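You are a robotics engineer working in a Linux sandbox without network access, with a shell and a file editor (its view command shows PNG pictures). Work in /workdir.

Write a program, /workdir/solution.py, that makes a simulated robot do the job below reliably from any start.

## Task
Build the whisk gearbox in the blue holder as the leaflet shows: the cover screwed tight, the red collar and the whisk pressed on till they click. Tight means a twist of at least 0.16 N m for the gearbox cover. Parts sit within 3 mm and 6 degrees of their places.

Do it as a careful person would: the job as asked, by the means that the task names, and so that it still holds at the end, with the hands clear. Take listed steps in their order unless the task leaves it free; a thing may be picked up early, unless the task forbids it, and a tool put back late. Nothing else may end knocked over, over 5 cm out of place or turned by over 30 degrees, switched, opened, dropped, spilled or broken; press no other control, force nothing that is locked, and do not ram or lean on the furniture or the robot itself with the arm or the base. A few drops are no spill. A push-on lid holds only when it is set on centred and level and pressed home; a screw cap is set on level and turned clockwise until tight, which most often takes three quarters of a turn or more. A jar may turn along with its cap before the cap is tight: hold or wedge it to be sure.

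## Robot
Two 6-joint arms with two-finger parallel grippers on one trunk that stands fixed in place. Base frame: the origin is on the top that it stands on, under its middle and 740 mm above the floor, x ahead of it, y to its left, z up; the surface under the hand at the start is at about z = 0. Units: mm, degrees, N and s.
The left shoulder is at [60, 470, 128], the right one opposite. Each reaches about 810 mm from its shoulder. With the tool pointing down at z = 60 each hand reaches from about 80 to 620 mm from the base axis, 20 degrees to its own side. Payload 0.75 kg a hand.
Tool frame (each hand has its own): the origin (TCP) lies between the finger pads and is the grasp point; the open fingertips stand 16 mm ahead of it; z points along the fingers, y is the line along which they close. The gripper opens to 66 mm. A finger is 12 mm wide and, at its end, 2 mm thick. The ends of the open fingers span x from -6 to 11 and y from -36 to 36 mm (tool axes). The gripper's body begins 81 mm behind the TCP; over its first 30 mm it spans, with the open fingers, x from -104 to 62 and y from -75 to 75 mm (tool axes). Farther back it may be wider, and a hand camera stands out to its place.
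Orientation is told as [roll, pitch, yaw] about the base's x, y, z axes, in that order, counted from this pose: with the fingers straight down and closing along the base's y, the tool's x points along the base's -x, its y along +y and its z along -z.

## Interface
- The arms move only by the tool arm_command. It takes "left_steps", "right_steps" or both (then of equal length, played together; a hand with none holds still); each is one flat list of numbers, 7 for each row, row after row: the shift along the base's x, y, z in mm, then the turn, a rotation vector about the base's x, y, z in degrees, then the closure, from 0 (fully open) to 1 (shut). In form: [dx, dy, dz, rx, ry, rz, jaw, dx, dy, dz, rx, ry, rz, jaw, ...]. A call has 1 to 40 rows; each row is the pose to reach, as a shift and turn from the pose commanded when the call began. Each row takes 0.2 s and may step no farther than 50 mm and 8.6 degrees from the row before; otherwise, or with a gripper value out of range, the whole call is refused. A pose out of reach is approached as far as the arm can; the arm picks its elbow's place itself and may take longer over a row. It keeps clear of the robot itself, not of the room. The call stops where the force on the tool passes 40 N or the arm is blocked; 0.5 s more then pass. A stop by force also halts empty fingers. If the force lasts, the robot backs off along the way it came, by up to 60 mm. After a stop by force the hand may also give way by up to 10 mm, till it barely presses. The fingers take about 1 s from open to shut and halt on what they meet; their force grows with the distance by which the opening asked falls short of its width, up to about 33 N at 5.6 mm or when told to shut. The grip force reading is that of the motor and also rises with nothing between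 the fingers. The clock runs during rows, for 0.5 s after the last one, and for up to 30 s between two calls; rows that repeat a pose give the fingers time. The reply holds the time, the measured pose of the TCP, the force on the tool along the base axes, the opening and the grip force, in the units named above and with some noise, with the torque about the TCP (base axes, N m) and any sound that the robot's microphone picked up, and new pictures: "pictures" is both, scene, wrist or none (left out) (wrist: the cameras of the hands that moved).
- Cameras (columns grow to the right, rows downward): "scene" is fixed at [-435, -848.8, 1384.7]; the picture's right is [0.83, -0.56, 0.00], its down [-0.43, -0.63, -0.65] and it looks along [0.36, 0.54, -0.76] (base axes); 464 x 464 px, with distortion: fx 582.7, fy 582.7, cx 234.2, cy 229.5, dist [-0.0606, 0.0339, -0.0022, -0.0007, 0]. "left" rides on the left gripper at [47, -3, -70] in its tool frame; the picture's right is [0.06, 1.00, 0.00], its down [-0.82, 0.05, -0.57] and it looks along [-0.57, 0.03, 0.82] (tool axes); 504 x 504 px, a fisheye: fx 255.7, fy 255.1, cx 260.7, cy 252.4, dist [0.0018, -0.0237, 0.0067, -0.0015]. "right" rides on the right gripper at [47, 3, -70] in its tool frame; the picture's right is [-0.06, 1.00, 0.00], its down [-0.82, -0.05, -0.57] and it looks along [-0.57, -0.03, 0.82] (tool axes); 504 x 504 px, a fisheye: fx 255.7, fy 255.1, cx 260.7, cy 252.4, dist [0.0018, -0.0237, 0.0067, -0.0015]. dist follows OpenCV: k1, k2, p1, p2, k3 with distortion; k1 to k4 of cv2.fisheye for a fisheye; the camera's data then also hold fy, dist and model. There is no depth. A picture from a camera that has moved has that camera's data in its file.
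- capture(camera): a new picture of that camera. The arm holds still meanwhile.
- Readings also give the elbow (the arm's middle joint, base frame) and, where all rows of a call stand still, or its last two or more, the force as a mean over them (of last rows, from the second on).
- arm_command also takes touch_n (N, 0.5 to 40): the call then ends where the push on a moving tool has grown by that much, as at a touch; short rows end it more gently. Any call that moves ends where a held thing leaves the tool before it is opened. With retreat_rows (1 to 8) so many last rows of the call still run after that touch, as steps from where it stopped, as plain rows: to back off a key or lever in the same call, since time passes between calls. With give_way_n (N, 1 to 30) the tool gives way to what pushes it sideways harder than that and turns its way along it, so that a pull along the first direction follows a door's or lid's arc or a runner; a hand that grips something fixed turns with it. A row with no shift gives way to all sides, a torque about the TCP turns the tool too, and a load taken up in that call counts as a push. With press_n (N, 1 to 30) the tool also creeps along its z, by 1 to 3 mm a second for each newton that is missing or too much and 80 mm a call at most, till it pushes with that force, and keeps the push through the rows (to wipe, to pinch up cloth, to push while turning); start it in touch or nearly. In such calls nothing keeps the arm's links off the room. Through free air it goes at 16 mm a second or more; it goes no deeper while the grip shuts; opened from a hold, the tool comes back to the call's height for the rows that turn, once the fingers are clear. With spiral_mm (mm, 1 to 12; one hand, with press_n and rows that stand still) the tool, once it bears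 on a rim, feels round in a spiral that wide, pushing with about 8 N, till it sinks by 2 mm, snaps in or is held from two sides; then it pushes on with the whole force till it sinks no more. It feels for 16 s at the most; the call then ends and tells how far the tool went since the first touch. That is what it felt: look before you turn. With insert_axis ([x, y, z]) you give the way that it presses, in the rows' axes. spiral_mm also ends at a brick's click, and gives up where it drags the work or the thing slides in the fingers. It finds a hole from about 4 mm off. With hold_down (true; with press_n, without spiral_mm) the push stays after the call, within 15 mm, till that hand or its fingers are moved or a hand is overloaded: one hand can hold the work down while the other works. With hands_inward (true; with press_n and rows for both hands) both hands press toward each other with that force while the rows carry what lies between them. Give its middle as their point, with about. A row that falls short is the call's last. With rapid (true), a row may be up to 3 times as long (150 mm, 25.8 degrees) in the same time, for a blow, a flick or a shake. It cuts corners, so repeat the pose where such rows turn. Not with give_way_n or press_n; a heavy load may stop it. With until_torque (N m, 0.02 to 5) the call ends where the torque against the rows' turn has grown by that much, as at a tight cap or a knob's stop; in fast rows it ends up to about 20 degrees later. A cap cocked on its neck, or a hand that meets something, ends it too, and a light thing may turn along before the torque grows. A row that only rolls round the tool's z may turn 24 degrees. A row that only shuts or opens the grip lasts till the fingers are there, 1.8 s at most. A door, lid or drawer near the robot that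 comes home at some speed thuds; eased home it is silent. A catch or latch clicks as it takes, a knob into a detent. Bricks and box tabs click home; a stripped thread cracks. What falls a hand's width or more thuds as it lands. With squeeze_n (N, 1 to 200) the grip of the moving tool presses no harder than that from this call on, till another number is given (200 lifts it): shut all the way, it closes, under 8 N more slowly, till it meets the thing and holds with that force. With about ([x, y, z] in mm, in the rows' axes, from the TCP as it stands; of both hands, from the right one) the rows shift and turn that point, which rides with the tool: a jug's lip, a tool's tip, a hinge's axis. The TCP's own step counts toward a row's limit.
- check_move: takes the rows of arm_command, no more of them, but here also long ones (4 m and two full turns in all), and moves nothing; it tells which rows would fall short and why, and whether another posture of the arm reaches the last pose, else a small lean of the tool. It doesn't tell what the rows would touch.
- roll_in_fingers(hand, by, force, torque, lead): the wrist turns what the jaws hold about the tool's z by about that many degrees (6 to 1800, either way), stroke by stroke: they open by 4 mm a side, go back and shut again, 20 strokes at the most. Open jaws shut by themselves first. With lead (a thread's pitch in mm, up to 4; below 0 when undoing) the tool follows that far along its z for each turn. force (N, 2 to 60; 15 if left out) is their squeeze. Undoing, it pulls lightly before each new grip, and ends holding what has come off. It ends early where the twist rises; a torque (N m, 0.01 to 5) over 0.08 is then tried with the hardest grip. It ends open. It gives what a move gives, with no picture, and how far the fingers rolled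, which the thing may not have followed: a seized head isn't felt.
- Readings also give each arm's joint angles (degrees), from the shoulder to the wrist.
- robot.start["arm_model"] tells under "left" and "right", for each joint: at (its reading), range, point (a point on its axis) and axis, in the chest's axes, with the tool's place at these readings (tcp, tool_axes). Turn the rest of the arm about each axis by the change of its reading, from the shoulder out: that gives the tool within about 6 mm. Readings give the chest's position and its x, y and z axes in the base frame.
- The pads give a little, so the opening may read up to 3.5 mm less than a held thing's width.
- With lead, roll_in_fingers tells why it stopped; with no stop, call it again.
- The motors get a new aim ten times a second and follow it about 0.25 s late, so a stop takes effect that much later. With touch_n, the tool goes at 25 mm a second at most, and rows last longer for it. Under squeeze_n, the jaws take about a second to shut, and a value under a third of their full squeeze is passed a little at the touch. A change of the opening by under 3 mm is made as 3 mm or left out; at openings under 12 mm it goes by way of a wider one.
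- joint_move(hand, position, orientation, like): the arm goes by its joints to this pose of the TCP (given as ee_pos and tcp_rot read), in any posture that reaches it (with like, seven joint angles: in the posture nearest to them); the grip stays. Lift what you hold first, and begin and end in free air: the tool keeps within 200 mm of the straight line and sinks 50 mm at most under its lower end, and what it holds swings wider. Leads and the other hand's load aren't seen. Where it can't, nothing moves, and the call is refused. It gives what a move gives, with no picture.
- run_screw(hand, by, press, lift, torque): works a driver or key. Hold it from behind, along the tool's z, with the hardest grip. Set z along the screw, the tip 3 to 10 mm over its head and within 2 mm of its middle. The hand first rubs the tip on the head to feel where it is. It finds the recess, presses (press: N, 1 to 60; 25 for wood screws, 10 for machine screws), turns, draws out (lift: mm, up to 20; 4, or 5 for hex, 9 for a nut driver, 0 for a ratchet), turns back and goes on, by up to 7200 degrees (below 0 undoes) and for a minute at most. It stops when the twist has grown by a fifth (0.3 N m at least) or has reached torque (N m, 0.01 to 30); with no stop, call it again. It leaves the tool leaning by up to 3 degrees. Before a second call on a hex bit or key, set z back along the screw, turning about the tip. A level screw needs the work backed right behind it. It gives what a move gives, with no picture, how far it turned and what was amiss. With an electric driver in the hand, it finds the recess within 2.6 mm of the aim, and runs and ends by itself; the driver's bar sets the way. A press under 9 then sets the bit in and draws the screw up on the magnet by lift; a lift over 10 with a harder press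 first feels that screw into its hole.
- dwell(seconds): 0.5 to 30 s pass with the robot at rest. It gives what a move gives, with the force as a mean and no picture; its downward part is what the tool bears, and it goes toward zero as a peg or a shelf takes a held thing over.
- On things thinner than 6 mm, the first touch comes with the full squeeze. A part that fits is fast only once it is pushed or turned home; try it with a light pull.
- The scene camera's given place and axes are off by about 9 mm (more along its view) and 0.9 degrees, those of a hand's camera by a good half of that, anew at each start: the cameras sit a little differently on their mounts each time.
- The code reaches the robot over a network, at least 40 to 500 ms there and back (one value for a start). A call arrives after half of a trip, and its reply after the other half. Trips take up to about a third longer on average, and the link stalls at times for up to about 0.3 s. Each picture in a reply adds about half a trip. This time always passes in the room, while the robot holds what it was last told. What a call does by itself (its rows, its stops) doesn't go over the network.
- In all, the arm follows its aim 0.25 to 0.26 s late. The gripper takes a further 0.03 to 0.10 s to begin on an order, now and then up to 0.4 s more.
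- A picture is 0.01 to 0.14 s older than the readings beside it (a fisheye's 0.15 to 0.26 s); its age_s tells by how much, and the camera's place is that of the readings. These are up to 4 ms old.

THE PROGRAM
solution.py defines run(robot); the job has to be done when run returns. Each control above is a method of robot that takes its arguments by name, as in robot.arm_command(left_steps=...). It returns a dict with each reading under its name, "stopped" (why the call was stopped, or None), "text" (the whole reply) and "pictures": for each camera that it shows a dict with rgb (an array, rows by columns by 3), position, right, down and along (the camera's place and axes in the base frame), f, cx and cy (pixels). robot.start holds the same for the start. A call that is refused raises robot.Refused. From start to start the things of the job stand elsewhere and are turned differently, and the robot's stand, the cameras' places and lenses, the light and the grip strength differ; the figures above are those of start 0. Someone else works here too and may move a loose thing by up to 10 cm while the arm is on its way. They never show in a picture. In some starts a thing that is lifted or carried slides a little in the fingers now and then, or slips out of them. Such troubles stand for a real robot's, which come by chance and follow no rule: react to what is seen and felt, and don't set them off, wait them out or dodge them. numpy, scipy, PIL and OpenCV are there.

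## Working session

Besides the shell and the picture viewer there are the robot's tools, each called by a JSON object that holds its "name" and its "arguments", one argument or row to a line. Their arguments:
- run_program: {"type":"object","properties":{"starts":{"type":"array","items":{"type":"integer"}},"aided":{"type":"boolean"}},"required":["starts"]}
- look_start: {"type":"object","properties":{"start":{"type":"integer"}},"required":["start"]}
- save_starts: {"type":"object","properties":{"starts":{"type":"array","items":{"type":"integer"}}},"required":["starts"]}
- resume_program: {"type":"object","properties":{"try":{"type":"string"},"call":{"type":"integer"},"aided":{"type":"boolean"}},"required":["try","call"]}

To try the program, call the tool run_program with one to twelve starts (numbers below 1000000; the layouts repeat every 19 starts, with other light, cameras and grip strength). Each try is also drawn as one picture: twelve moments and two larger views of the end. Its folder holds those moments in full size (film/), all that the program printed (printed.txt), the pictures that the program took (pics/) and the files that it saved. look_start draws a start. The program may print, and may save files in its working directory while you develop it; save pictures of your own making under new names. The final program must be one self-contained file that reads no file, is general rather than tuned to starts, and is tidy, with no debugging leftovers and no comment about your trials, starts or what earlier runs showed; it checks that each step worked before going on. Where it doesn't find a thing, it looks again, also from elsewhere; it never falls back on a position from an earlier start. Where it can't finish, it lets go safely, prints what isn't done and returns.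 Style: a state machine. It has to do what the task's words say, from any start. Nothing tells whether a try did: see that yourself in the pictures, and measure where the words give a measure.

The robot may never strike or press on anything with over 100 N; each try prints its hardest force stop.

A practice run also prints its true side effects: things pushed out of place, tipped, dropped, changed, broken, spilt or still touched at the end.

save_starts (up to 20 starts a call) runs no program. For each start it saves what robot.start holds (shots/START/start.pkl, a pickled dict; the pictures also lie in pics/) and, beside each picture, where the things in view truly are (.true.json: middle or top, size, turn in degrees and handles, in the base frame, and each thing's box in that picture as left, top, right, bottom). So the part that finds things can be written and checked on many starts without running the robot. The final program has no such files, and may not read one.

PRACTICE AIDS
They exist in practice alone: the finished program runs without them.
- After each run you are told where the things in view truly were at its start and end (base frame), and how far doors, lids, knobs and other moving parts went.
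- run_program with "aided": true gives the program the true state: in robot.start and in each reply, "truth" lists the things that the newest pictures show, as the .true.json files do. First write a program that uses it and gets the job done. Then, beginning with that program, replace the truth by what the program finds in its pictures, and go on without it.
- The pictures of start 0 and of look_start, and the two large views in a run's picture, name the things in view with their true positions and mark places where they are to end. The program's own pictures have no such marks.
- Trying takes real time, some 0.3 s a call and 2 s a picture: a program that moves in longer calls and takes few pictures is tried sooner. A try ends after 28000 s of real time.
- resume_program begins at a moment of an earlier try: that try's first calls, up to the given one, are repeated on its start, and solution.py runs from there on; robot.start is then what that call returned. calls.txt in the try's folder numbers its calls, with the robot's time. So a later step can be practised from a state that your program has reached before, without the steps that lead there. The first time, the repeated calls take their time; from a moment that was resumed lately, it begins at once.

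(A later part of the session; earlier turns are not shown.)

```bash
cd /workdir; cat src/70_build.py
```

```text
# ---------------------------------------------------------------- the state machine

SPINS = np.arange(-180, 180, 15)
DITHER = (0, -1, 1, -2, 2)
LOOKOUTS = [np.array([x, y, 0.0]) for x in (40, 220, 400) for y in range(-360, 361, 180)]
ROLLS = np.add.outer([0, 180], [0, -5, 5, -10, 10, -18, 18, -28, 28]).ravel()
GRASP_MARGINS = {18: 0.0, 11: 1.5, 6: 8.0, 2: 120.0}
RELOCATION = 400.0
MOST_TROUBLES = 14
COVER_SQUEEZE, COVER_TWIST = 20, 0.3

# A pose that an arm may go to with its fingers so far open, the poses that it must reach from there, and what it is for.
Option = collections.namedtuple('Option', 'cost arm opening goal onward plan', defaults=((), None))


def back(tool, distance):
    """The tool's pose drawn back along the fingers."""
    return tool + -distance * tool.R[:, 2]


def crowding(points, obstacles):
    """The cost of coming so near to the obstacles and the bench."""
    room = np.r_[obstacles.clearances(points), points[:, 2].min()]
    return (60 / (room + 0.5) ** 2).sum() if room.min() > -0.3 else np.inf


class Build:
    """Each state does one thing, checks it and returns the next state, or raises Trouble."""

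    def __init__(self, robot):
        self.robot, self.bench = robot, Bench()
        self.arms = [Arm(robot, side, self.bench) for side in ('left', 'right')]
        self.arm, self.thing = self.arms[0], None
        self.held, self.direct = None, True
        self.spin, self.shift, self.nudge, self.landings = 0.0, np.zeros(3), np.zeros(3), 0
        self.stroke, self.turned, self.stalls = [], 0, 0
        self.pressing, self.standing = None, False
        self.last_seen = LOOKOUTS[7]
        self.troubles, self.chance = 0, np.random.default_rng(0)

    def run(self):
        state = self.survey
        while state:
            try:
                state = state() if self.troubles <= MOST_TROUBLES else self.finish()
            except (Trouble, self.robot.Refused) as trouble:
                state = self.recover(trouble)

    @property
    def wanted(self):
        """The parts that are still to be set, in their order."""
        return [part for part, _ in STEPS[len(self.bench.built):]]

    @property
    def part(self):
        return self.thing.part

    def target(self, height):
        """The pose of the next part at this height over its place."""
        return self.bench.holder.pose @ Pose(STEPS[len(self.bench.built)][1] + height * Z)

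    def next_step(self):
        built = self.bench.built
        if built and not built[-1].done:
            return self.reach_cover if built[-1].part is COVER else self.reach_top
        return self.approach if self.wanted else self.finish

    def complete(self):
        """Books the last part as done."""
        thing = self.bench.built[-1]
        thing.done, thing.local = True, thing.local.at_height(HOMES.get(thing.part, thing.part.seat))
        self.troubles = 0
        return self.next_step

    # -------------------------------------------------------- getting about

    def go_home(self, arm):
        self.arm = arm
        if not arm.travel(arm.home, self.bench.obstacles()):
            raise Trouble('an arm finds no way home')

    def go_to_best(self, options):
        """Goes to the cheapest option that can be reached, with the other arm out of the way.

        After troubles, chance has a say, so that the same thing is not tried over and over.
        """
        options = sorted((option for option in options if option.cost < np.inf),
                         key=lambda option: option.cost + 2 * self.troubles * self.chance.random())
        for _ in range(30):
            if not options:
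                break
            best = options[0]
            for other in self.arms:
                if other is not best.arm and length(other.tool.p - other.home.p) > 60:
                    self.go_home(other)
            self.arm, best.arm.asked_opening = best.arm, min(best.opening, FULL_OPENING)
            if self.arm.travel(best.goal, self.bench.obstacles(), best.onward, look=True):
                return best
            options = [option for option in options if option.arm is not best.arm or np.abs(best.goal.gap(option.goal)).max() > 11]
        raise OutOfReach('no arm can get there')

    def view_of(self, place, distance, arms, twist=0.0):
        """Looks at the place from above and between the fingers."""
        obstacles, outline, options = self.bench.obstacles(), hand_outline(FULL_OPENING), []
        for arm in arms:
            sight = arm.eye.in_tool().p + distance * unit(Z - 0.4 * X)
            for axes, lean in ((tool_axes(yaw, -lean), lean) for yaw in SPINS[::2] for lean in (0, 15, 30)):
                pose = Pose(place - axes @ sight, axes)
                cost = arm.awkwardness(pose, 0, twist * arm.sign) + (lean / 15) ** 2 + (arm is not self.arm)
                options.append(Option(cost + crowding(pose(outline) - 15 * Z, obstacles), arm, FULL_OPENING, pose))
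        return self.go_to_best(options).arm.look(afresh=True)

    # -------------------------------------------------------- finding

    def survey(self):
        """Looks over the bench, finds the fixtures and the parts, and calibrates both arms at the holder."""
        bench, views = self.bench, [arm.look(afresh=True) for arm in self.arms]
        for count, (x, y, pitch) in enumerate(((330, 220, 0), (200, 220, 20), (400, 130, 0), (260, 320, 10))):
            for self.arm in self.arms * (count < 2 or not bench.holder.known):
                if self.arm.travel(Pose([x, y * self.arm.sign, 230], tool_axes(0, pitch)), Obstacles(bench.robot), look=True):
                    views.append(self.arm.look(afresh=True))
        if not bench.holder.known:
            raise Trouble('the holder is not in sight')
        bench.survey(self.wanted, views)
        for arm in self.arms:
            for distance, twist in ((250, -30), (165, 40)):
                views.append(self.view_of(bench.holder.pose([0, 0, 30]), distance, [arm], twist))
        bench.survey(self.wanted, views)
        bench.surveyed = True
        return self.approach

    def search(self):
        """Looks for the next part from one place after another, beginning where it was last seen."""
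        bench, views = self.bench, []
        for place in [self.last_seen * (1 - Z)] + sorted(LOOKOUTS, key=lambda place: length(place - self.last_seen)):
            try:
                views.append(self.view_of(place, 250, self.arms))
            except OutOfReach:
                continue
            bench.forget_absent(views[-1])
            if bench.find(self.wanted, views[-3:], SURE):
                return self.approach
        if not bench.find(self.wanted, views, LIKELY):
            bench.refuted = []
        self.troubles += 3
        raise Trouble(f'the {self.wanted[0].name} is not clearly to be seen anywhere')

    # -------------------------------------------------------- taking

    def placings(self, arm, held, spins):
        """The cost of each way of setting the part home, held like this and turned by each of the spins."""
        part, obstacles = self.part, self.bench.obstacles(self.thing)
        outline, rise = hand_outline(part.width + 8), part.meet + 18 - part.release
        poses = [spun(self.target(part.release), spin) @ held.inverse() for spin in spins]
        return np.array([arm.awkwardness(pose, rise) + crowding(pose(outline), obstacles) for pose in poses])

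    def grasps(self):
        """The ways to take the thing; their plans are its pose in the hand, and whether it can be set home like that."""
        part, obstacles, options = self.part, self.bench.obstacles(self.thing), []
        between = np.vstack([finger_outline(opening, [0]) for opening in (0, part.width / 2, part.width)])
        outlines = {margin: np.vstack([hand_outline(part.width + margin), between]) for margin in GRASP_MARGINS}
        for arm, (lean, lean_cost) in itertools.product(self.arms, part.leans.items()):
            held = part.held(lean)
            placings = self.placings(arm, held, SPINS) if part is self.wanted[0] else np.full(len(SPINS), np.inf)
            for index, spin in enumerate(SPINS if is_upright(self.thing.pose) else ROLLS):
                grasp = spun(self.thing.pose, spin) @ held.inverse()
                cost, margin = min((crowding(grasp(outlines[key]), obstacles) + extra, key) for key, extra in GRASP_MARGINS.items())
                if cost < np.inf:
                    placing = (placings[index % 8::8] if part is DECK else placings).min()
                    cost += arm.awkwardness(grasp, 50) + lean_cost + (grasp.R[2, 1] / 0.1) ** 2 + min(placing, RELOCATION)
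                    hover = back(grasp, 45 if part is WHISK else max(28, part.shape.height - part.grip + 12))
                    plan = spun(held, -spin), placing < RELOCATION
                    options.append(Option(cost, arm, part.width + max(margin, 6), hover, [grasp], plan))
        return options

    def still_there(self, span):
        """Looks at the thing, and tells whether it shows within about span of where it was."""
        upright, self.last_seen = is_upright(self.thing.pose), self.thing.pose.p
        shows = self.bench.confirm(self.thing, self.arm.look(), span)
        if is_upright(self.thing.pose) != upright:
            raise Trouble(f'the {self.part.name} lies on its side')
        return shows

    def approach(self):
        """Takes a hand over the next part, or over the whisk if that is in the way, and looks whether it is still there."""
        loose = sorted(self.bench.loose, key=lambda thing: length(thing.pose.p - self.bench.holder.pose.p))
        things = [thing for thing in loose if thing.part is self.wanted[0]]
        if not things:
            return self.search
        whisks = [thing for thing in loose if thing.part is WHISK and thing not in things]
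        towering = [thing for thing in whisks if is_upright(thing.pose)]
        near = [thing for thing in whisks if Obstacles(thing.shape.obstacles(thing.pose)).clearances(things[0].pose.p).min() < 40]
        for self.thing in towering + things + near:
            try:
                self.held, self.direct = self.go_to_best(self.grasps()).plan
            except OutOfReach:
                continue
            if self.still_there(12):
                return self.close_in
            self.bench.refute(self.thing)
            raise Trouble(f'the {self.part.name} is not where it was seen')
        self.last_seen = things[0].pose.p
        self.bench.refute(things[0])
        raise Trouble(f'no hand can take the {self.wanted[0].name}')

    def close_in(self):
        """Brings the fingertips close to the part, and looks once more."""
        hand = self.thing.pose @ self.held.inverse()
        self.arm.move(back(hand, 12), 5, look=True)
        self.still_there(4)
        if is_upright(self.thing.pose):
            self.held = Pose(self.held.p, hand.R.T @ self.thing.pose.R)
        return self.grasp

    def grasp(self):
        """Goes down round the part, shuts the fingers and measures how the part sits in them."""
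        arm, part = self.arm, self.part
        self.bench.loose.remove(self.thing)
        arm.settle(self.thing.pose @ self.held.inverse(), (1.5, min(2.5, (arm.opening - part.width) / 4), 1.2))
        arm.set_opening(0, look=True)
        if not -3.5 < arm.opening - part.width < 2:
            raise Trouble(f'the fingers shut to {arm.opening:.0f} mm on the {part.name}')
        self.held = arm.tool.inverse() @ self.thing.pose
        arm.load = part.shape.hull(self.held)
        self.measure_hold(arm.look(), anew=True)
        return self.carry if self.direct else self.put_down

    def measure_hold(self, view, anew=False):
        """Measures where the part sits in the hand; unless anew, it is where it was or has slid down its axis."""
        arm, part, shape = self.arm, self.part, self.part.shape
        if arm.opening < part.width - 4:
            raise Trouble(f'the {part.name} has left the fingers')
        axis = unit(self.held.R[:, 2] * [1, 0, 1])
        across = Pose(FINGERTIP - part.depth * Z, np.array([np.cross(Y, axis), Y, axis]).T)
        along = Pose(across.p, across.R @ turn(-90 * Y))
        held = Pose(self.held.p * [1, 0, 1], turn_onto(self.held.R[:, 2], axis) @ self.held.R if part is DECK else across.R)

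        def locate(slide, frame, *spans):
            return shape.locate(view, arm.tool @ (held + -slide * axis), spans, arm.tool @ frame)[0]

        if part is WHISK:
            pose = locate(0, along, 7, 0.2, 0.05, 0.01, 0.1, 1)
        else:
            pose = locate(0, across, 4 if anew else 1, 0.2, 0.1)
            slid = pose if anew else locate(5.5, along, 3.5, 0.2, 0.1)
            pose = shape.gauged(view, slid if shape.presence(view, slid) > shape.presence(view, pose) + 0.1 else pose)
        self.held = arm.tool.inverse() @ (by_pins(view, pose, 15) if part is DECK else pose)
        arm.load = shape.hull(self.held)

    def put_down(self):
        """Sets the held part down on a free spot, from where it can be taken anew."""
        arm, thing, obstacles = self.arm, self.thing, self.bench.obstacles()
        outline, options = hand_outline(self.part.width + 14), []
        for (cost, pose), spin in itertools.product(self.bench.free_spots(thing), (0, 180)):
            hand = spun(pose, spin) @ self.held.inverse()
            cost += crowding(hand(outline) + Z, obstacles)
            if cost < np.inf and thing.shape is self.part.fallen:
                anew = spun(pose, 180) @ self.part.held(RIGHTING_LEAN).inverse()
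                cost += min(RELOCATION, crowding(anew(outline), obstacles) + min(either.awkwardness(anew, 50) for either in self.arms))
            if cost < np.inf:
                options.append(Option(cost + arm.awkwardness(hand, 50), arm, 0, hand + 20 * Z, [hand], spun(pose, spin)))
        thing.pose = self.go_to_best(options).plan
        arm.look()
        arm.move(thing.pose @ self.held.inverse() + -Z, 2, contact=True)
        self.bench.loose.append(thing)
        self.let_go(self.part.width + 14, 35)
        self.troubles += not self.direct
        return self.next_step

    # -------------------------------------------------------- setting

    def hand_at(self, height):
        return spun(self.target(height) + self.nudge, self.spin + 4 * DITHER[self.landings]) @ self.held.inverse()

    def miss(self):
        """How far the part's foot is from where it is meant to meet the build."""
        return (self.arm.tool @ self.held).p - self.target(self.part.meet).p - self.nudge

    def carry(self):
        """Takes the part over its place."""
        spins, options = [0, 120, 240] if self.part is DECK else SPINS, []
        self.shift, self.nudge, self.landings, self.bench.clicked = np.zeros(3), np.zeros(3), 0, False
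        costs = [self.placings(self.arm, self.held + -lift * self.held.R[:, 2], spins) + 200 * lift for lift in (0, 2, 5)]
        for self.spin, cost in zip(spins, np.min(costs, 0)):
            options.append(Option(cost, self.arm, 0, self.hand_at(self.part.meet + 18), [self.hand_at(self.part.release)], self.spin))
        self.spin = self.go_to_best(options).plan
        return self.aim

    def sight(self, anew=False):
        """Measures the part and what it goes onto; after a miss the aim is set a little nearer or farther."""
        view = self.arm.look()
        self.measure_hold(view, anew)
        if self.part in CARRIERS:
            shift = self.bench.shift_of(CARRIERS[self.part], view.without(view.tool(self.arm.load)))
            self.shift = self.shift if shift is None else shift
        line_of_sight = unit((self.target(0).p - view.pose.p) * (1 - Z))
        self.nudge = self.shift + line_of_sight * DITHER[self.landings] * (1.3 if self.part is WHISK else 0.7)

    def aim(self):
        """Comes down in ever shorter steps, correcting at each."""
        arm, part, before = self.arm, self.part, self.held.p
        self.sight(anew=self.landings > 0)
        if self.landings and part is not WHISK and length(np.cross(self.held.p - before, self.held.R[:, 2])) > 1.5:
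            raise Trouble(f'the {part.name} has tilted in the fingers')
        for count in range(10):
            aside, above = length(self.miss()[:2]), self.miss()[2]
            if above < 5.5 and aside < 0.7 + 0.05 * count:
                return self.land
            above = max(0.45 * above, min(3.5, above - 0.6)) if above > 2 else 7
            arm.move(self.hand_at(part.meet + above), 3, look=count == 0)
            if count == 0:
                self.sight()
            if self.miss()[2] > above + 4:
                break
        return self.lift_again

    def land(self):
        """Lowers the part, and tells by the height it gets to whether it went on."""
        arm, part = self.arm, self.part
        lowest = part.release - (3 if part.release == part.seat else 0.5)
        for height in dict.fromkeys([max(lowest, part.meet - 10), lowest]):
            arm.move(self.hand_at(height), 2, look=True, contact=True)
            arm.look()
            allowed = max(height + 3.5, part.release + SLACKS.get(part, 2.5))
            if self.miss()[2] > min(-1.5 if part is WHISK else -2.5, allowed - part.meet) or length(self.miss()[:2]) > 3:
                return self.lift_again
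        return self.push_in if part is WHISK else self.release

    def push_in(self):
        """Pushes the whisk's shank down to its catch, so that it stands by itself."""
        for push in (6, 11):
            self.arm.follow([self.hand_at(WHISK.seat - 3)] * 6, look=True, contact=True, push=push)
            self.measure_hold(self.arm.look())
            if self.bench.clicked or self.miss()[2] < WHISK.seat + 0.7 - WHISK.meet:
                return self.release
        return self.lift_again

    def lift_again(self):
        """Lifts the part off the build, for another try at setting it."""
        self.arm.move(self.hand_at(self.part.meet + 14), 4, look=True)
        if self.landings + 1 == len(DITHER):
            raise Trouble(f'the {self.part.name} does not go on')
        self.landings += 1
        return self.aim

    def release(self):
        """Lets go, draws back and looks whether the part is in its place."""
        bench, part = self.bench, self.part
        bench.built.append(Built(part, bench.holder, bench.holder.pose.inverse() @ self.target(part.seat)))
        bench.built[-1].done = part not in HOMES
        self.let_go(part.width + (4.5 if part is PINION else 9), 45 if part is WHISK else max(30, part.shape.height - part.grip + 15))
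        if part is not WHISK and bench.showing(bench.built[-1], self.arm.look()) < 0.2:
            self.give_up_last()
        return self.complete if bench.built[-1].done or (part in PRESS_OPENINGS and bench.clicked) else self.next_step

    def give_up_last(self):
        """The last part is not where it was set, and has to be found again."""
        thing = self.bench.built.pop()
        self.last_seen = thing.pose.p
        raise Trouble(f'the {thing.part.name} is not in its place')

    def let_go(self, opening, distance):
        arm, self.arm.load = self.arm, None
        arm.move(arm.tool)
        arm.set_opening(opening)
        if arm.opening < arm.asked_opening - 3:
            raise Trouble('the fingers do not open')
        arm.move(back(arm.tool, distance), 5, look=True)

    # -------------------------------------------------------- fastening

    def reach_cover(self):
        """Takes a hand round the cover where it can turn it the farthest in one stroke."""
        obstacles, outline, options = self.bench.obstacles(*self.bench.built), hand_outline(FULL_OPENING), []
        axis = Pose(self.bench.holder.pose.p).at_height(COVER.seat - 3)
        for arm, (lean, lean_cost) in itertools.product(self.arms, COVER.leans.items()):
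            poses = 2 * [spun(axis, spin) @ COVER.held(lean).inverse() for spin in range(360, 0, -5)]
            costs = np.tile([arm.awkwardness(pose, 50) + crowding(pose(outline), obstacles) for pose in poses[:72]], 2)
            for most in (39, 20):
                cost, first, count = min((costs[first:first + count].mean() + 200 / count, first, count)
                                         for first in range(72) for count in range(8, most, 3))
                options.append(Option(cost + lean_cost, arm, FULL_OPENING, back(poses[first], 50), poses[first:first + count]))
        self.stroke, self.stalls = self.go_to_best(options).onward, 0
        self.arm.look()
        self.arm.move(self.stroke[0], 5)
        return self.screw

    def screw(self):
        """Turns the cover by one stroke; it is tight once the twist has stopped two strokes running."""
        arm = self.arm
        arm.settle(self.stroke[0], (1.5, 1.5, 2.5))
        arm.set_opening(0, COVER_SQUEEZE)
        if abs(arm.opening - COVER.width) > 3:
            raise Trouble('the fingers miss the cover')
        arm.follow(self.stroke[1:], contact=True, push=3, until_torque=COVER_TWIST)
        reached = np.argmin([length(pose.gap(arm.tool)[3:]) for pose in self.stroke])
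        self.turned += 5 * reached
        self.stalls = (self.stalls * (reached < 4) + 1) * bool(arm.reply['stopped'])
        if self.turned > 2500 or (self.stalls == 2 and self.turned < 270):
            raise Trouble('the cover does not run down its thread')
        if self.stalls == 2:
            self.let_go(FULL_OPENING, 50)
            return self.complete
        arm.set_opening(FULL_OPENING)
        arm.follow(self.stroke[reached::-1])
        return self.screw

    def reach_top(self):
        """Takes the fingertips over the part that is to be pressed home."""
        thing, options = self.bench.built[-1], []
        opening, top = PRESS_OPENINGS[thing.part], thing.pose + thing.shape.height * Z
        obstacles, outline = self.bench.obstacles(*self.bench.built), hand_outline(opening)
        for arm, (lean, lean_cost), spin in itertools.product(self.arms, PRESS_LEANS.items(), SPINS):
            tip = FINGERTIP if lean == 0 else FINGER_OUTLINE[1 if lean > 0 else 2] * [1, 0, 1]
            pose = spun(top, spin) @ Pose(tip, tool_axes(0, -lean).T).inverse()
            cost = arm.awkwardness(pose, 20) + crowding(pose(outline), obstacles) + lean_cost + (arm is not self.arm)
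            options.append(Option(cost, arm, opening, pose + 22 * Z, [pose]))
        self.pressing = self.go_to_best(options).onward[0]
        view = self.arm.look()
        crown = thing.shape.crown(view, thing.pose) if thing.part is WHISK else None
        self.standing = crown is not None
        self.pressing += crown if self.standing else 0
        return self.press

    def press(self):
        """Pushes on the part's top, harder each time, till it clicks."""
        arm, bench = self.arm, self.bench
        arm.settle(self.pressing + 5 * Z, (1, 1, 2))
        for push in range(12, 50, 6):
            arm.follow([self.pressing + -2 * Z] * 9, rest=2, contact=True, push=push)
            missed = self.pressing.p[2] - arm.tool.p[2] > 10
            if bench.clicked or missed or arm.reading('force')[2] > 33:
                break
        arm.move(self.pressing + 20 * Z, 5)
        if bench.clicked:
            return self.complete
        if missed and not self.standing:
            self.give_up_last()
        raise Trouble(f'the {bench.built[-1].part.name} does not click')

    # -------------------------------------------------------- troubles, and the end

    def recover(self, trouble):
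        """Counts the trouble against the present step."""
        print('Trouble:', trouble)
        self.troubles += 1
        return self.back_off

    def holds(self):
        """Whether the part is in the fingers; if it has slipped out, it will be looked for below the hand."""
        if self.arm.load is not None and self.arm.opening < self.part.width - 4:
            self.arm.load, self.last_seen = None, self.arm.tool(FINGERTIP)
        return self.arm.load is not None

    def back_off(self):
        """Gets the hand into free air, so that the step can begin afresh."""
        arm = self.arm
        arm.stand()
        if self.holds():
            return self.put_down
        outline = arm.tool(hand_outline(arm.opening))
        if arm.opening > arm.asked_opening + 3:
            self.let_go(arm.opening + 9, 30)
        elif min(self.bench.obstacles().clearances(outline).min(), outline[:, 2].min() - 15) < 8:
            arm.move(back(arm.tool, 25), 5)
        return self.next_step if self.bench.surveyed else self.survey

    def finish(self):
        """Sets down what is held, clears the hands and tells what is not done."""
        clearing = [self.put_down] * self.holds() + [self.back_off] * (self.troubles > MOST_TROUBLES)
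        for action in clearing + [functools.partial(self.go_home, arm) for arm in self.arms]:
            try:
                action()
            except (Trouble, self.robot.Refused) as trouble:
                print('Trouble:', trouble)
        left = [f'fasten the {thing.part.name}' for thing in self.bench.built if not thing.done]
        left += [f'set the {part.name}' for part in self.wanted]
        print('Not done: ' + ', '.join(left) if left else 'The gearbox is built.')


def run(robot):
    Build(robot).run()
```

```bash
cd /workdir; cat src/10_geometry.py src/20_camera.py
```

```text
"""Builds the whisk gearbox in the blue holder, in the order of the leaflet.

The arms' readings are some millimetres and degrees off, so every picture of a hand camera is
also used to calibrate that arm against the fingers, the holder and the trays. Lengths are in
mm and angles in degrees.
"""
import collections
import copy
import functools
import itertools

import cv2
import numpy as np

RAD = np.pi / 180
X, Y, Z = np.eye(3)


def turn(vector):
    """The rotation matrix of a rotation vector."""
    return cv2.Rodrigues(np.asarray(vector, float) * RAD)[0]


def turn_vector(matrix):
    return cv2.Rodrigues(np.ascontiguousarray(matrix))[0].ravel() / RAD


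def tool_axes(yaw, pitch=0.0, roll=0.0):
    """The tool's axes for an orientation as the robot tells it."""
    return turn(yaw * Z) @ turn(pitch * Y) @ turn(roll * X) @ np.diag([-1.0, 1.0, -1.0])


def unit(vector):
    return vector / (np.linalg.norm(vector, axis=-1, keepdims=True) + 1e-12)


def length(vector):
    return np.linalg.norm(vector, axis=-1)


def dot(a, b):
    return (a * b).sum(-1)


def wrap(angle, period=360.0):
    return (angle + period / 2) % period - period / 2


def heading(vector):
    return np.arctan2(vector[..., 1], vector[..., 0]) / RAD


def towards(angle):
    """The level unit vector of a heading."""
    angle = np.asarray(angle, float) * RAD
    return np.stack([np.cos(angle), np.sin(angle), 0 * angle], -1)


def turn_onto(a, b):
    """The least rotation that takes unit vector a to unit vector b."""
    axis = np.cross(a, b)
    return turn(unit(axis) * np.arctan2(length(axis), a @ b) / RAD)


class Pose:
    """A place p with axes R; calling it carries points from its own frame to the outer one."""

    def __init__(self, p, axes=None):
        self.p = np.array(p, float)
        self.R = np.eye(3) if axes is None else axes

    def __call__(self, points):
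        return np.asarray(points, float) @ self.R.T + self.p

    def __matmul__(self, other):
        return Pose(self(other.p), self.R @ other.R)

    def __add__(self, shift):
        return Pose(self.p + shift, self.R)

    def inverse(self):
        return Pose(-self.R.T @ self.p, self.R.T)

    def gap(self, other):
        """Shift and rotation vector from this pose to the other."""
        return np.r_[other.p - self.p, turn_vector(other.R @ self.R.T)]

    def moved(self, gap):
        return Pose(self.p + gap[:3], turn(gap[3:]) @ self.R)

    def at_height(self, z):
        return Pose([self.p[0], self.p[1], z], self.R)


def is_upright(pose):
    return pose.R[2, 2] > 0.9


def spun(pose, angle):
    """The pose turned about its own z."""
    return Pose(pose.p, pose.R @ turn(angle * Z))


class Chain:
    """Kinematics of one arm."""

    JOINTS = [0, 1, 3, 4, 5, 6]

    def __init__(self, start, side):
        model = start['arm_model'][side]
        chest = Pose(start['chest position'], np.array(start['chest axes']).T)
        self.zero = np.array(model['at'])[self.JOINTS]
        self.limits = np.array(model['range'])[self.JOINTS]
        self.points = chest(np.array(model['point'])[self.JOINTS])
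        self.axes = unit(np.array(model['axis'])[self.JOINTS] @ chest.R.T)
        self.tool = chest @ Pose(model['tcp'], turn(turn_vector(np.array(model['tool_axes']).T)))
        self.shoulder = self.points[1]

    def links(self, joints):
        """The tool's pose, and a point on each joint's axis with that axis."""
        rotation, shift, points, axes = np.eye(3), np.zeros(3), [], []
        for point, axis, angle in zip(self.points, self.axes, joints - self.zero):
            points.append(rotation @ point + shift)
            axes.append(rotation @ axis)
            rotation = rotation @ turn(axis * angle)
            shift = points[-1] - rotation @ point
        return Pose(shift, rotation) @ self.tool, np.array(points), np.array(axes)

    def forward(self, joints):
        return self.links(joints)[0]

    def solve(self, goal, seed):
        """The joint angles nearest to the seed that reach the goal, or None."""
        joints = np.array(seed, float)
        for _ in range(20):
            pose, points, axes = self.links(joints)
            error = pose.gap(goal)
            if np.abs(error).max() < 0.01:
                return joints
            slope = np.vstack([np.cross(axes, pose.p - points).T * RAD, axes.T])
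            step = np.linalg.solve(slope.T @ slope + 1e-4 * np.eye(6), slope.T @ error)
            joints += step * min(1.0, 25 / np.abs(step[:5]).max())
        return None

    def reach(self, goal):
        """The joint angles for the goal with the elbow up and the wrist bent its usual way, or None."""
        seed = self.zero.copy()
        seed[0] += self.axes[0][2] * wrap(heading(goal.p - self.shoulder) - heading(self.tool.p - self.shoulder))
        joints = self.solve(goal, seed)
        if joints is None:
            return None
        if wrap(joints[4]) < 0:
            joints[3:] = joints[3] + 180, -joints[4], joints[5] + 180
        joints = wrap(joints)
        return joints if (joints > self.limits[:, 0] + 6).all() and (joints < self.limits[:, 1] - 6).all() else None

    def sweep(self, first, last, pace):
        """Poses on the way by the joints from first to last, about pace mm apart."""
        coarse = [self.forward(joints) for joints in np.linspace(first, last, 7)]
        gaps = np.array([a.gap(b) for a, b in zip(coarse, coarse[1:])])
        count = int(np.ceil(6 * max(length(gaps[:, :3]).max() / pace, length(gaps[:, 3:]).max() / 6.5, 1 / 6)))
        return [self.forward(joints) for joints in np.linspace(first, last, count + 1)[1:]]


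class Obstacle:
    """An upright box with rounded edges that stands on the bench; it may lean along its x."""

    def __init__(self, pose, top, half=(0.0, 0.0), radius=0.0, lean=0.0):
        frame = pose.inverse()
        self.axes = np.array([frame.R[0] - lean * Z, frame.R[1], Z])
        self.origin, self.half, self.radius = np.r_[frame.p[:2], -top], half, radius


class Obstacles:
    """Many obstacles at once."""

    def __init__(self, many):
        self.axes, self.origin, self.half, self.radius = (
            np.array([getattr(one, name) for one in many], np.float32) for name in ('axes', 'origin', 'half', 'radius'))

    def distances(self, points):
        """The distance of each point, in the columns, from each obstacle; it is below 0 inside."""
        x, y, z = np.moveaxis(self.axes @ np.reshape(points, (-1, 3)).T.astype(np.float32) + self.origin[..., None], 1, 0)
        x, y = np.abs(x) - self.half[:, :1], np.abs(y) - self.half[:, 1:]
        aside = np.sqrt(np.maximum(x, 0) ** 2 + np.maximum(y, 0) ** 2) + np.minimum(np.maximum(x, y), 0)
        return np.maximum(aside - self.radius[:, None], z)

    def clearances(self, points):
        """How far the points stay from each obstacle."""
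        return self.distances(points).min(1)
# ---------------------------------------------------------------- pictures and edges

BRIGHT = np.array([1.0, 1.0, 1.0]) / 3
RED = np.array([1.0, -0.5, -0.5])
GREEN = np.array([-0.5, 1.0, -0.5])
BLUE = np.array([-0.5, -0.5, 1.0])
ANY = np.zeros(3)
BENCH = np.array([112.5, 150.0, 131.5])

# Corners of a finger's outline in the tool frame, y counted from half the opening.
FINGER_OUTLINE = np.array([[14.79, 15.85, -15], [9.21, 0.16, 16], [-1.02, -0.04, 15.23], [-21.27, 5.72, -40]])
FINGER_ROOT = np.array([[-29, 7, -62], [-29, 70, -62], [30, 70, -55], [21, 33, -45]])


class Edges:
    """Points on edges, each with its tangent and the colour by which its left side stands out."""

    def __init__(self, points, tangents, colour):
        self.points, self.tangents = points, tangents
        self.colour = np.broadcast_to(colour, points.shape)

    @staticmethod
    def circle(radius, z, colour, count=48, centre=(0.0, 0.0)):
        angles = (np.arange(count) + 0.5) * 360 / count
        return Edges(radius * towards(angles) + [centre[0], centre[1], z], towards(angles + 90), colour)

    @staticmethod
    def line(start, end, colour, count, trim=0.0):
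        start, end = np.array(start, float), np.array(end, float)
        along = unit(end - start)
        steps = np.linspace(trim, length(end - start) - trim, count)
        return Edges(start + steps[:, None] * along, np.tile(along, (count, 1)), colour)

    @staticmethod
    def rectangle(half_x, half_y, z, colour, count, trim):
        corners = np.array([[1, -1, 1], [1, 1, 1], [-1, 1, 1], [-1, -1, 1]]) * [half_x, half_y, z]
        return Edges.join(*(Edges.line(corners[k - 1], corners[k], colour, count, trim) for k in range(4)))

    @staticmethod
    def join(*many):
        return Edges(*(np.vstack([getattr(e, name) for e in many]) for name in ('points', 'tangents', 'colour')))

    def __getitem__(self, chosen):
        return Edges(self.points[chosen], self.tangents[chosen], self.colour[chosen])

    def __len__(self):
        return len(self.points)

    def placed(self, pose):
        return Edges(pose(self.points), self.tangents @ pose.R.T, self.colour)

    def wall_seen(self, eye):
        """The sine of the angle under which the wall below each edge point is seen; below 0 it is hidden."""
        return dot(np.cross(self.tangents, Z), unit(eye - self.points))


def behind_cylinder(points, eye, centre, radius, top):
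    """Which points an upright cylinder hides from the eye."""
    way = eye - points
    flat, offset = way[:, :2], points[:, :2] - centre[:2]
    limit = np.clip((top - points[:, 2]) / np.maximum(way[:, 2], 1e-6), 0, 1)
    nearest = np.clip(-dot(offset, flat) / (dot(flat, flat) + 1e-9), 0, limit)
    return (length(offset + flat * nearest[:, None]) < radius) & (limit > 0)


def tint(rgb):
    """Colour without its brightness: each channel's logarithm less their mean."""
    logarithm = np.log(rgb.astype(np.float32) + 8)
    return logarithm - logarithm.mean(-1, keepdims=True)


def greenness(rgb):
    """1 on the bare bench, falling to 0 on anything that is not green."""
    shade, bench = tint(rgb), tint(BENCH)
    return np.clip(((shade[..., 1:2] - shade[..., ::2]) / (bench[1] - bench[::2])).min(-1), 0, 1)


def white_balance(rgb):
    """The gains that give the bench in a picture its standard colour."""
    colours = cv2.blur(rgb, (5, 5)).reshape(-1, 3).astype(np.float32)
    bench = colours[(greenness(colours) > 0.2) & (colours[:, 1] > 70) & (colours[:, 1] > 1.1 * colours[:, 0])]
    return BENCH / np.median(bench, 0) if len(bench) > 5000 else np.ones(3)


def grain(rgb):
    """The products of an image's slopes down and across, scaled to reach 1 on any clear edge."""
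    down, across = (cv2.Sobel(np.log(rgb + 30), cv2.CV_32F, k, 1 - k) for k in (0, 1))
    products = np.stack([dot(down, down), dot(down, across), dot(across, across)], -1)
    return products / (products[..., :1] + products[..., 2:] + 0.3)


def grain_weights(tangents):
    """Weights for grain that reward an edge along these tangents, given down and across, and punish one athwart."""
    down, across = np.moveaxis(unit(tangents), -1, 0)
    return np.stack([across ** 2 - down ** 2 / 2, -3 * down * across, down ** 2 - across ** 2 / 2], -1)


class View:
    """One picture of a hand camera, with the camera's pose as far as it is known."""

    def __init__(self, picture, pose, gains):
        self.pose = pose
        self.rgb = (picture['rgb'] * gains).astype(np.float32)
        self.rgb *= white_balance(self.rgb)[1]
        self.smooth = cv2.GaussianBlur(self.rgb, (0, 0), 0.6)
        self.focal = np.array([picture['f'], picture['fy']])
        self.centre = np.array([picture['cx'], picture['cy']])
        self.lens = np.r_[picture['dist'][::-1], 1.0]
        rows, columns = np.mgrid[:self.rgb.shape[0], :self.rgb.shape[1]]
        inside = np.hypot(columns - self.centre[0], rows - self.centre[1]) < 1.07 * self.focal[0]
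        inside &= rows < self.centre[1] + 0.72 * self.focal[1]
        self.clear = cv2.erode(inside.astype(np.uint8), np.ones((5, 5)), borderValue=0)

    def project(self, points):
        local = (points - self.pose.p) @ self.pose.R
        radius = length(local[..., :2]) + 1e-9
        angle = np.minimum(np.arctan2(radius, local[..., 2]), 1.4)
        scale = angle * np.polyval(self.lens, angle ** 2) / radius
        return local[..., :2] * scale[..., None] * self.focal + self.centre

    def rays(self, pixels):
        offset = (np.asarray(pixels, float) - self.centre) / self.focal
        angle = radius = length(offset) + 1e-9
        for _ in range(8):
            angle = radius / np.polyval(self.lens, angle ** 2)
        local = np.concatenate([offset * (np.sin(angle) / radius)[..., None], np.cos(angle)[..., None]], -1)
        return local @ self.pose.R.T

    def showing(self, image):
        """This view with another image in place of its picture."""
        other = copy.copy(self)
        other.smooth = image.astype(np.float32)
        return other

    def blurred(self, blur):
        return self.showing(cv2.GaussianBlur(self.rgb, (0, 0), blur))

    def without(self, *hulls):
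        """This view with what these hulls hide left out."""
        other = copy.copy(self)
        other.clear = self.clear.copy()
        for hull in hulls:
            other.cover(hull, 2)
        return other

    def cover(self, points, margin=4):
        """Marks the hull of these points as blocking the view."""
        hull = cv2.convexHull(np.round(self.project(points)).astype(np.int32))
        cv2.fillConvexPoly(self.clear, hull, 0)
        cv2.polylines(self.clear, [hull], True, 0, 2 * margin)

    def is_clear(self, pixels):
        index = np.clip(np.round(pixels).astype(int), 0, np.array(self.clear.shape[::-1]) - 1)
        return self.clear[index[..., 1], index[..., 0]] > 0

    def colours(self, pixels):
        return cv2.remap(self.smooth, pixels.astype(np.float32), None, cv2.INTER_LINEAR, borderMode=cv2.BORDER_REPLICATE)

    def crossing(self, edges):
        """Each edge point's pixel, the way across its edge there, and how fast it goes that way as it moves."""
        pixels = self.project(edges.points)
        across = unit(self.project(edges.points + 0.05 * edges.tangents) - pixels)[:, ::-1] * [-1, 1]
        slope = np.stack([dot(self.project(edges.points + 0.05 * axis) - pixels, across) for axis in (X, Y, Z)], 1)
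        return pixels, across, slope / 0.05

    def match(self, edges, reach, least=8.0):
        """Seeks each edge point across its edge, up to reach pixels away.

        Gives the distance to what was found in pixels, the slope as from crossing, and which points were found.
        """
        pixels, across, slope = self.crossing(edges)
        along = across[:, ::-1] * [1, -1]
        steps = np.arange(-reach - 1.5, reach + 1.51, 0.5)
        track = pixels[:, None] + steps[:, None] * across[:, None]
        profile = sum(self.colours(track + side * along[:, None]) for side in (-1, 0, 1)) / 3
        change, steps = profile[:, :-4] - profile[:, 4:], steps[2:-2]
        strength = np.where(edges.colour.any(1)[:, None], dot(change, edges.colour[:, None]), length(change) / 1.7)
        peaks = (strength[:, 1:-1] >= strength[:, :-2]) & (strength[:, 1:-1] > strength[:, 2:])
        score = np.where(peaks, strength[:, 1:-1] * np.exp(-0.5 * (steps[1:-1] / reach) ** 2), 0)
        best = score.argmax(1) + 1
        before, peak, after = (strength[np.arange(len(best)), best + k] for k in (-1, 0, 1))
        distance = steps[best] + 0.25 * (before - after) / np.minimum(before - 2 * peak + after, -1e-6)
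        found = (score.max(1) > 0) & (peak > least)
        return np.where(found, distance, 0.0), slope, found

    def contrast(self, edges, offsets):
        """How well the edges show when shifted by each of the offsets, from -1 to 1."""
        along = 1.5 * self.crossing(edges)[1][:, ::-1] * [1, -1]
        across, pixels = along[:, ::-1] * [-1, 1], self.project(edges.points + offsets[:, None])
        change, drift = (self.colours(pixels - way) - self.colours(pixels + way) for way in (across, along))
        strength = np.where(edges.colour.any(1), dot(change, edges.colour), length(change) - 1.5 * length(drift))
        clear = self.is_clear(pixels)
        return (np.tanh(strength / 25) * clear).sum(1) / np.maximum(clear.sum(1), len(edges) / 2)

    def alignment(self, edges, offsets):
        """How well the picture's grain runs along the edges when shifted by each of the offsets, up to 1."""
        if not hasattr(self, 'grain'):
            self.grain = self.showing(cv2.GaussianBlur(grain(self.smooth), (0, 0), 1.2))
        tangents = self.project(edges.points + 0.05 * edges.tangents) - self.project(edges.points)
        pixels = self.project(edges.points + offsets[:, None])
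        strength, clear = dot(self.grain.colours(pixels), grain_weights(tangents[:, ::-1])), self.is_clear(pixels)
        return (strength * clear).sum(1) / np.maximum(clear.sum(1), 0.6 * len(edges))

    def visible(self, edges):
        return edges[self.is_clear(self.project(edges.points))]


def edge_weights(distance, found, reach):
    """Weights of edge matches: wary while the search is wide, and deaf to outliers."""
    noise = max(0.5, reach / 4)
    return found / noise ** 2 / (1 + (distance / noise) ** 2)
```

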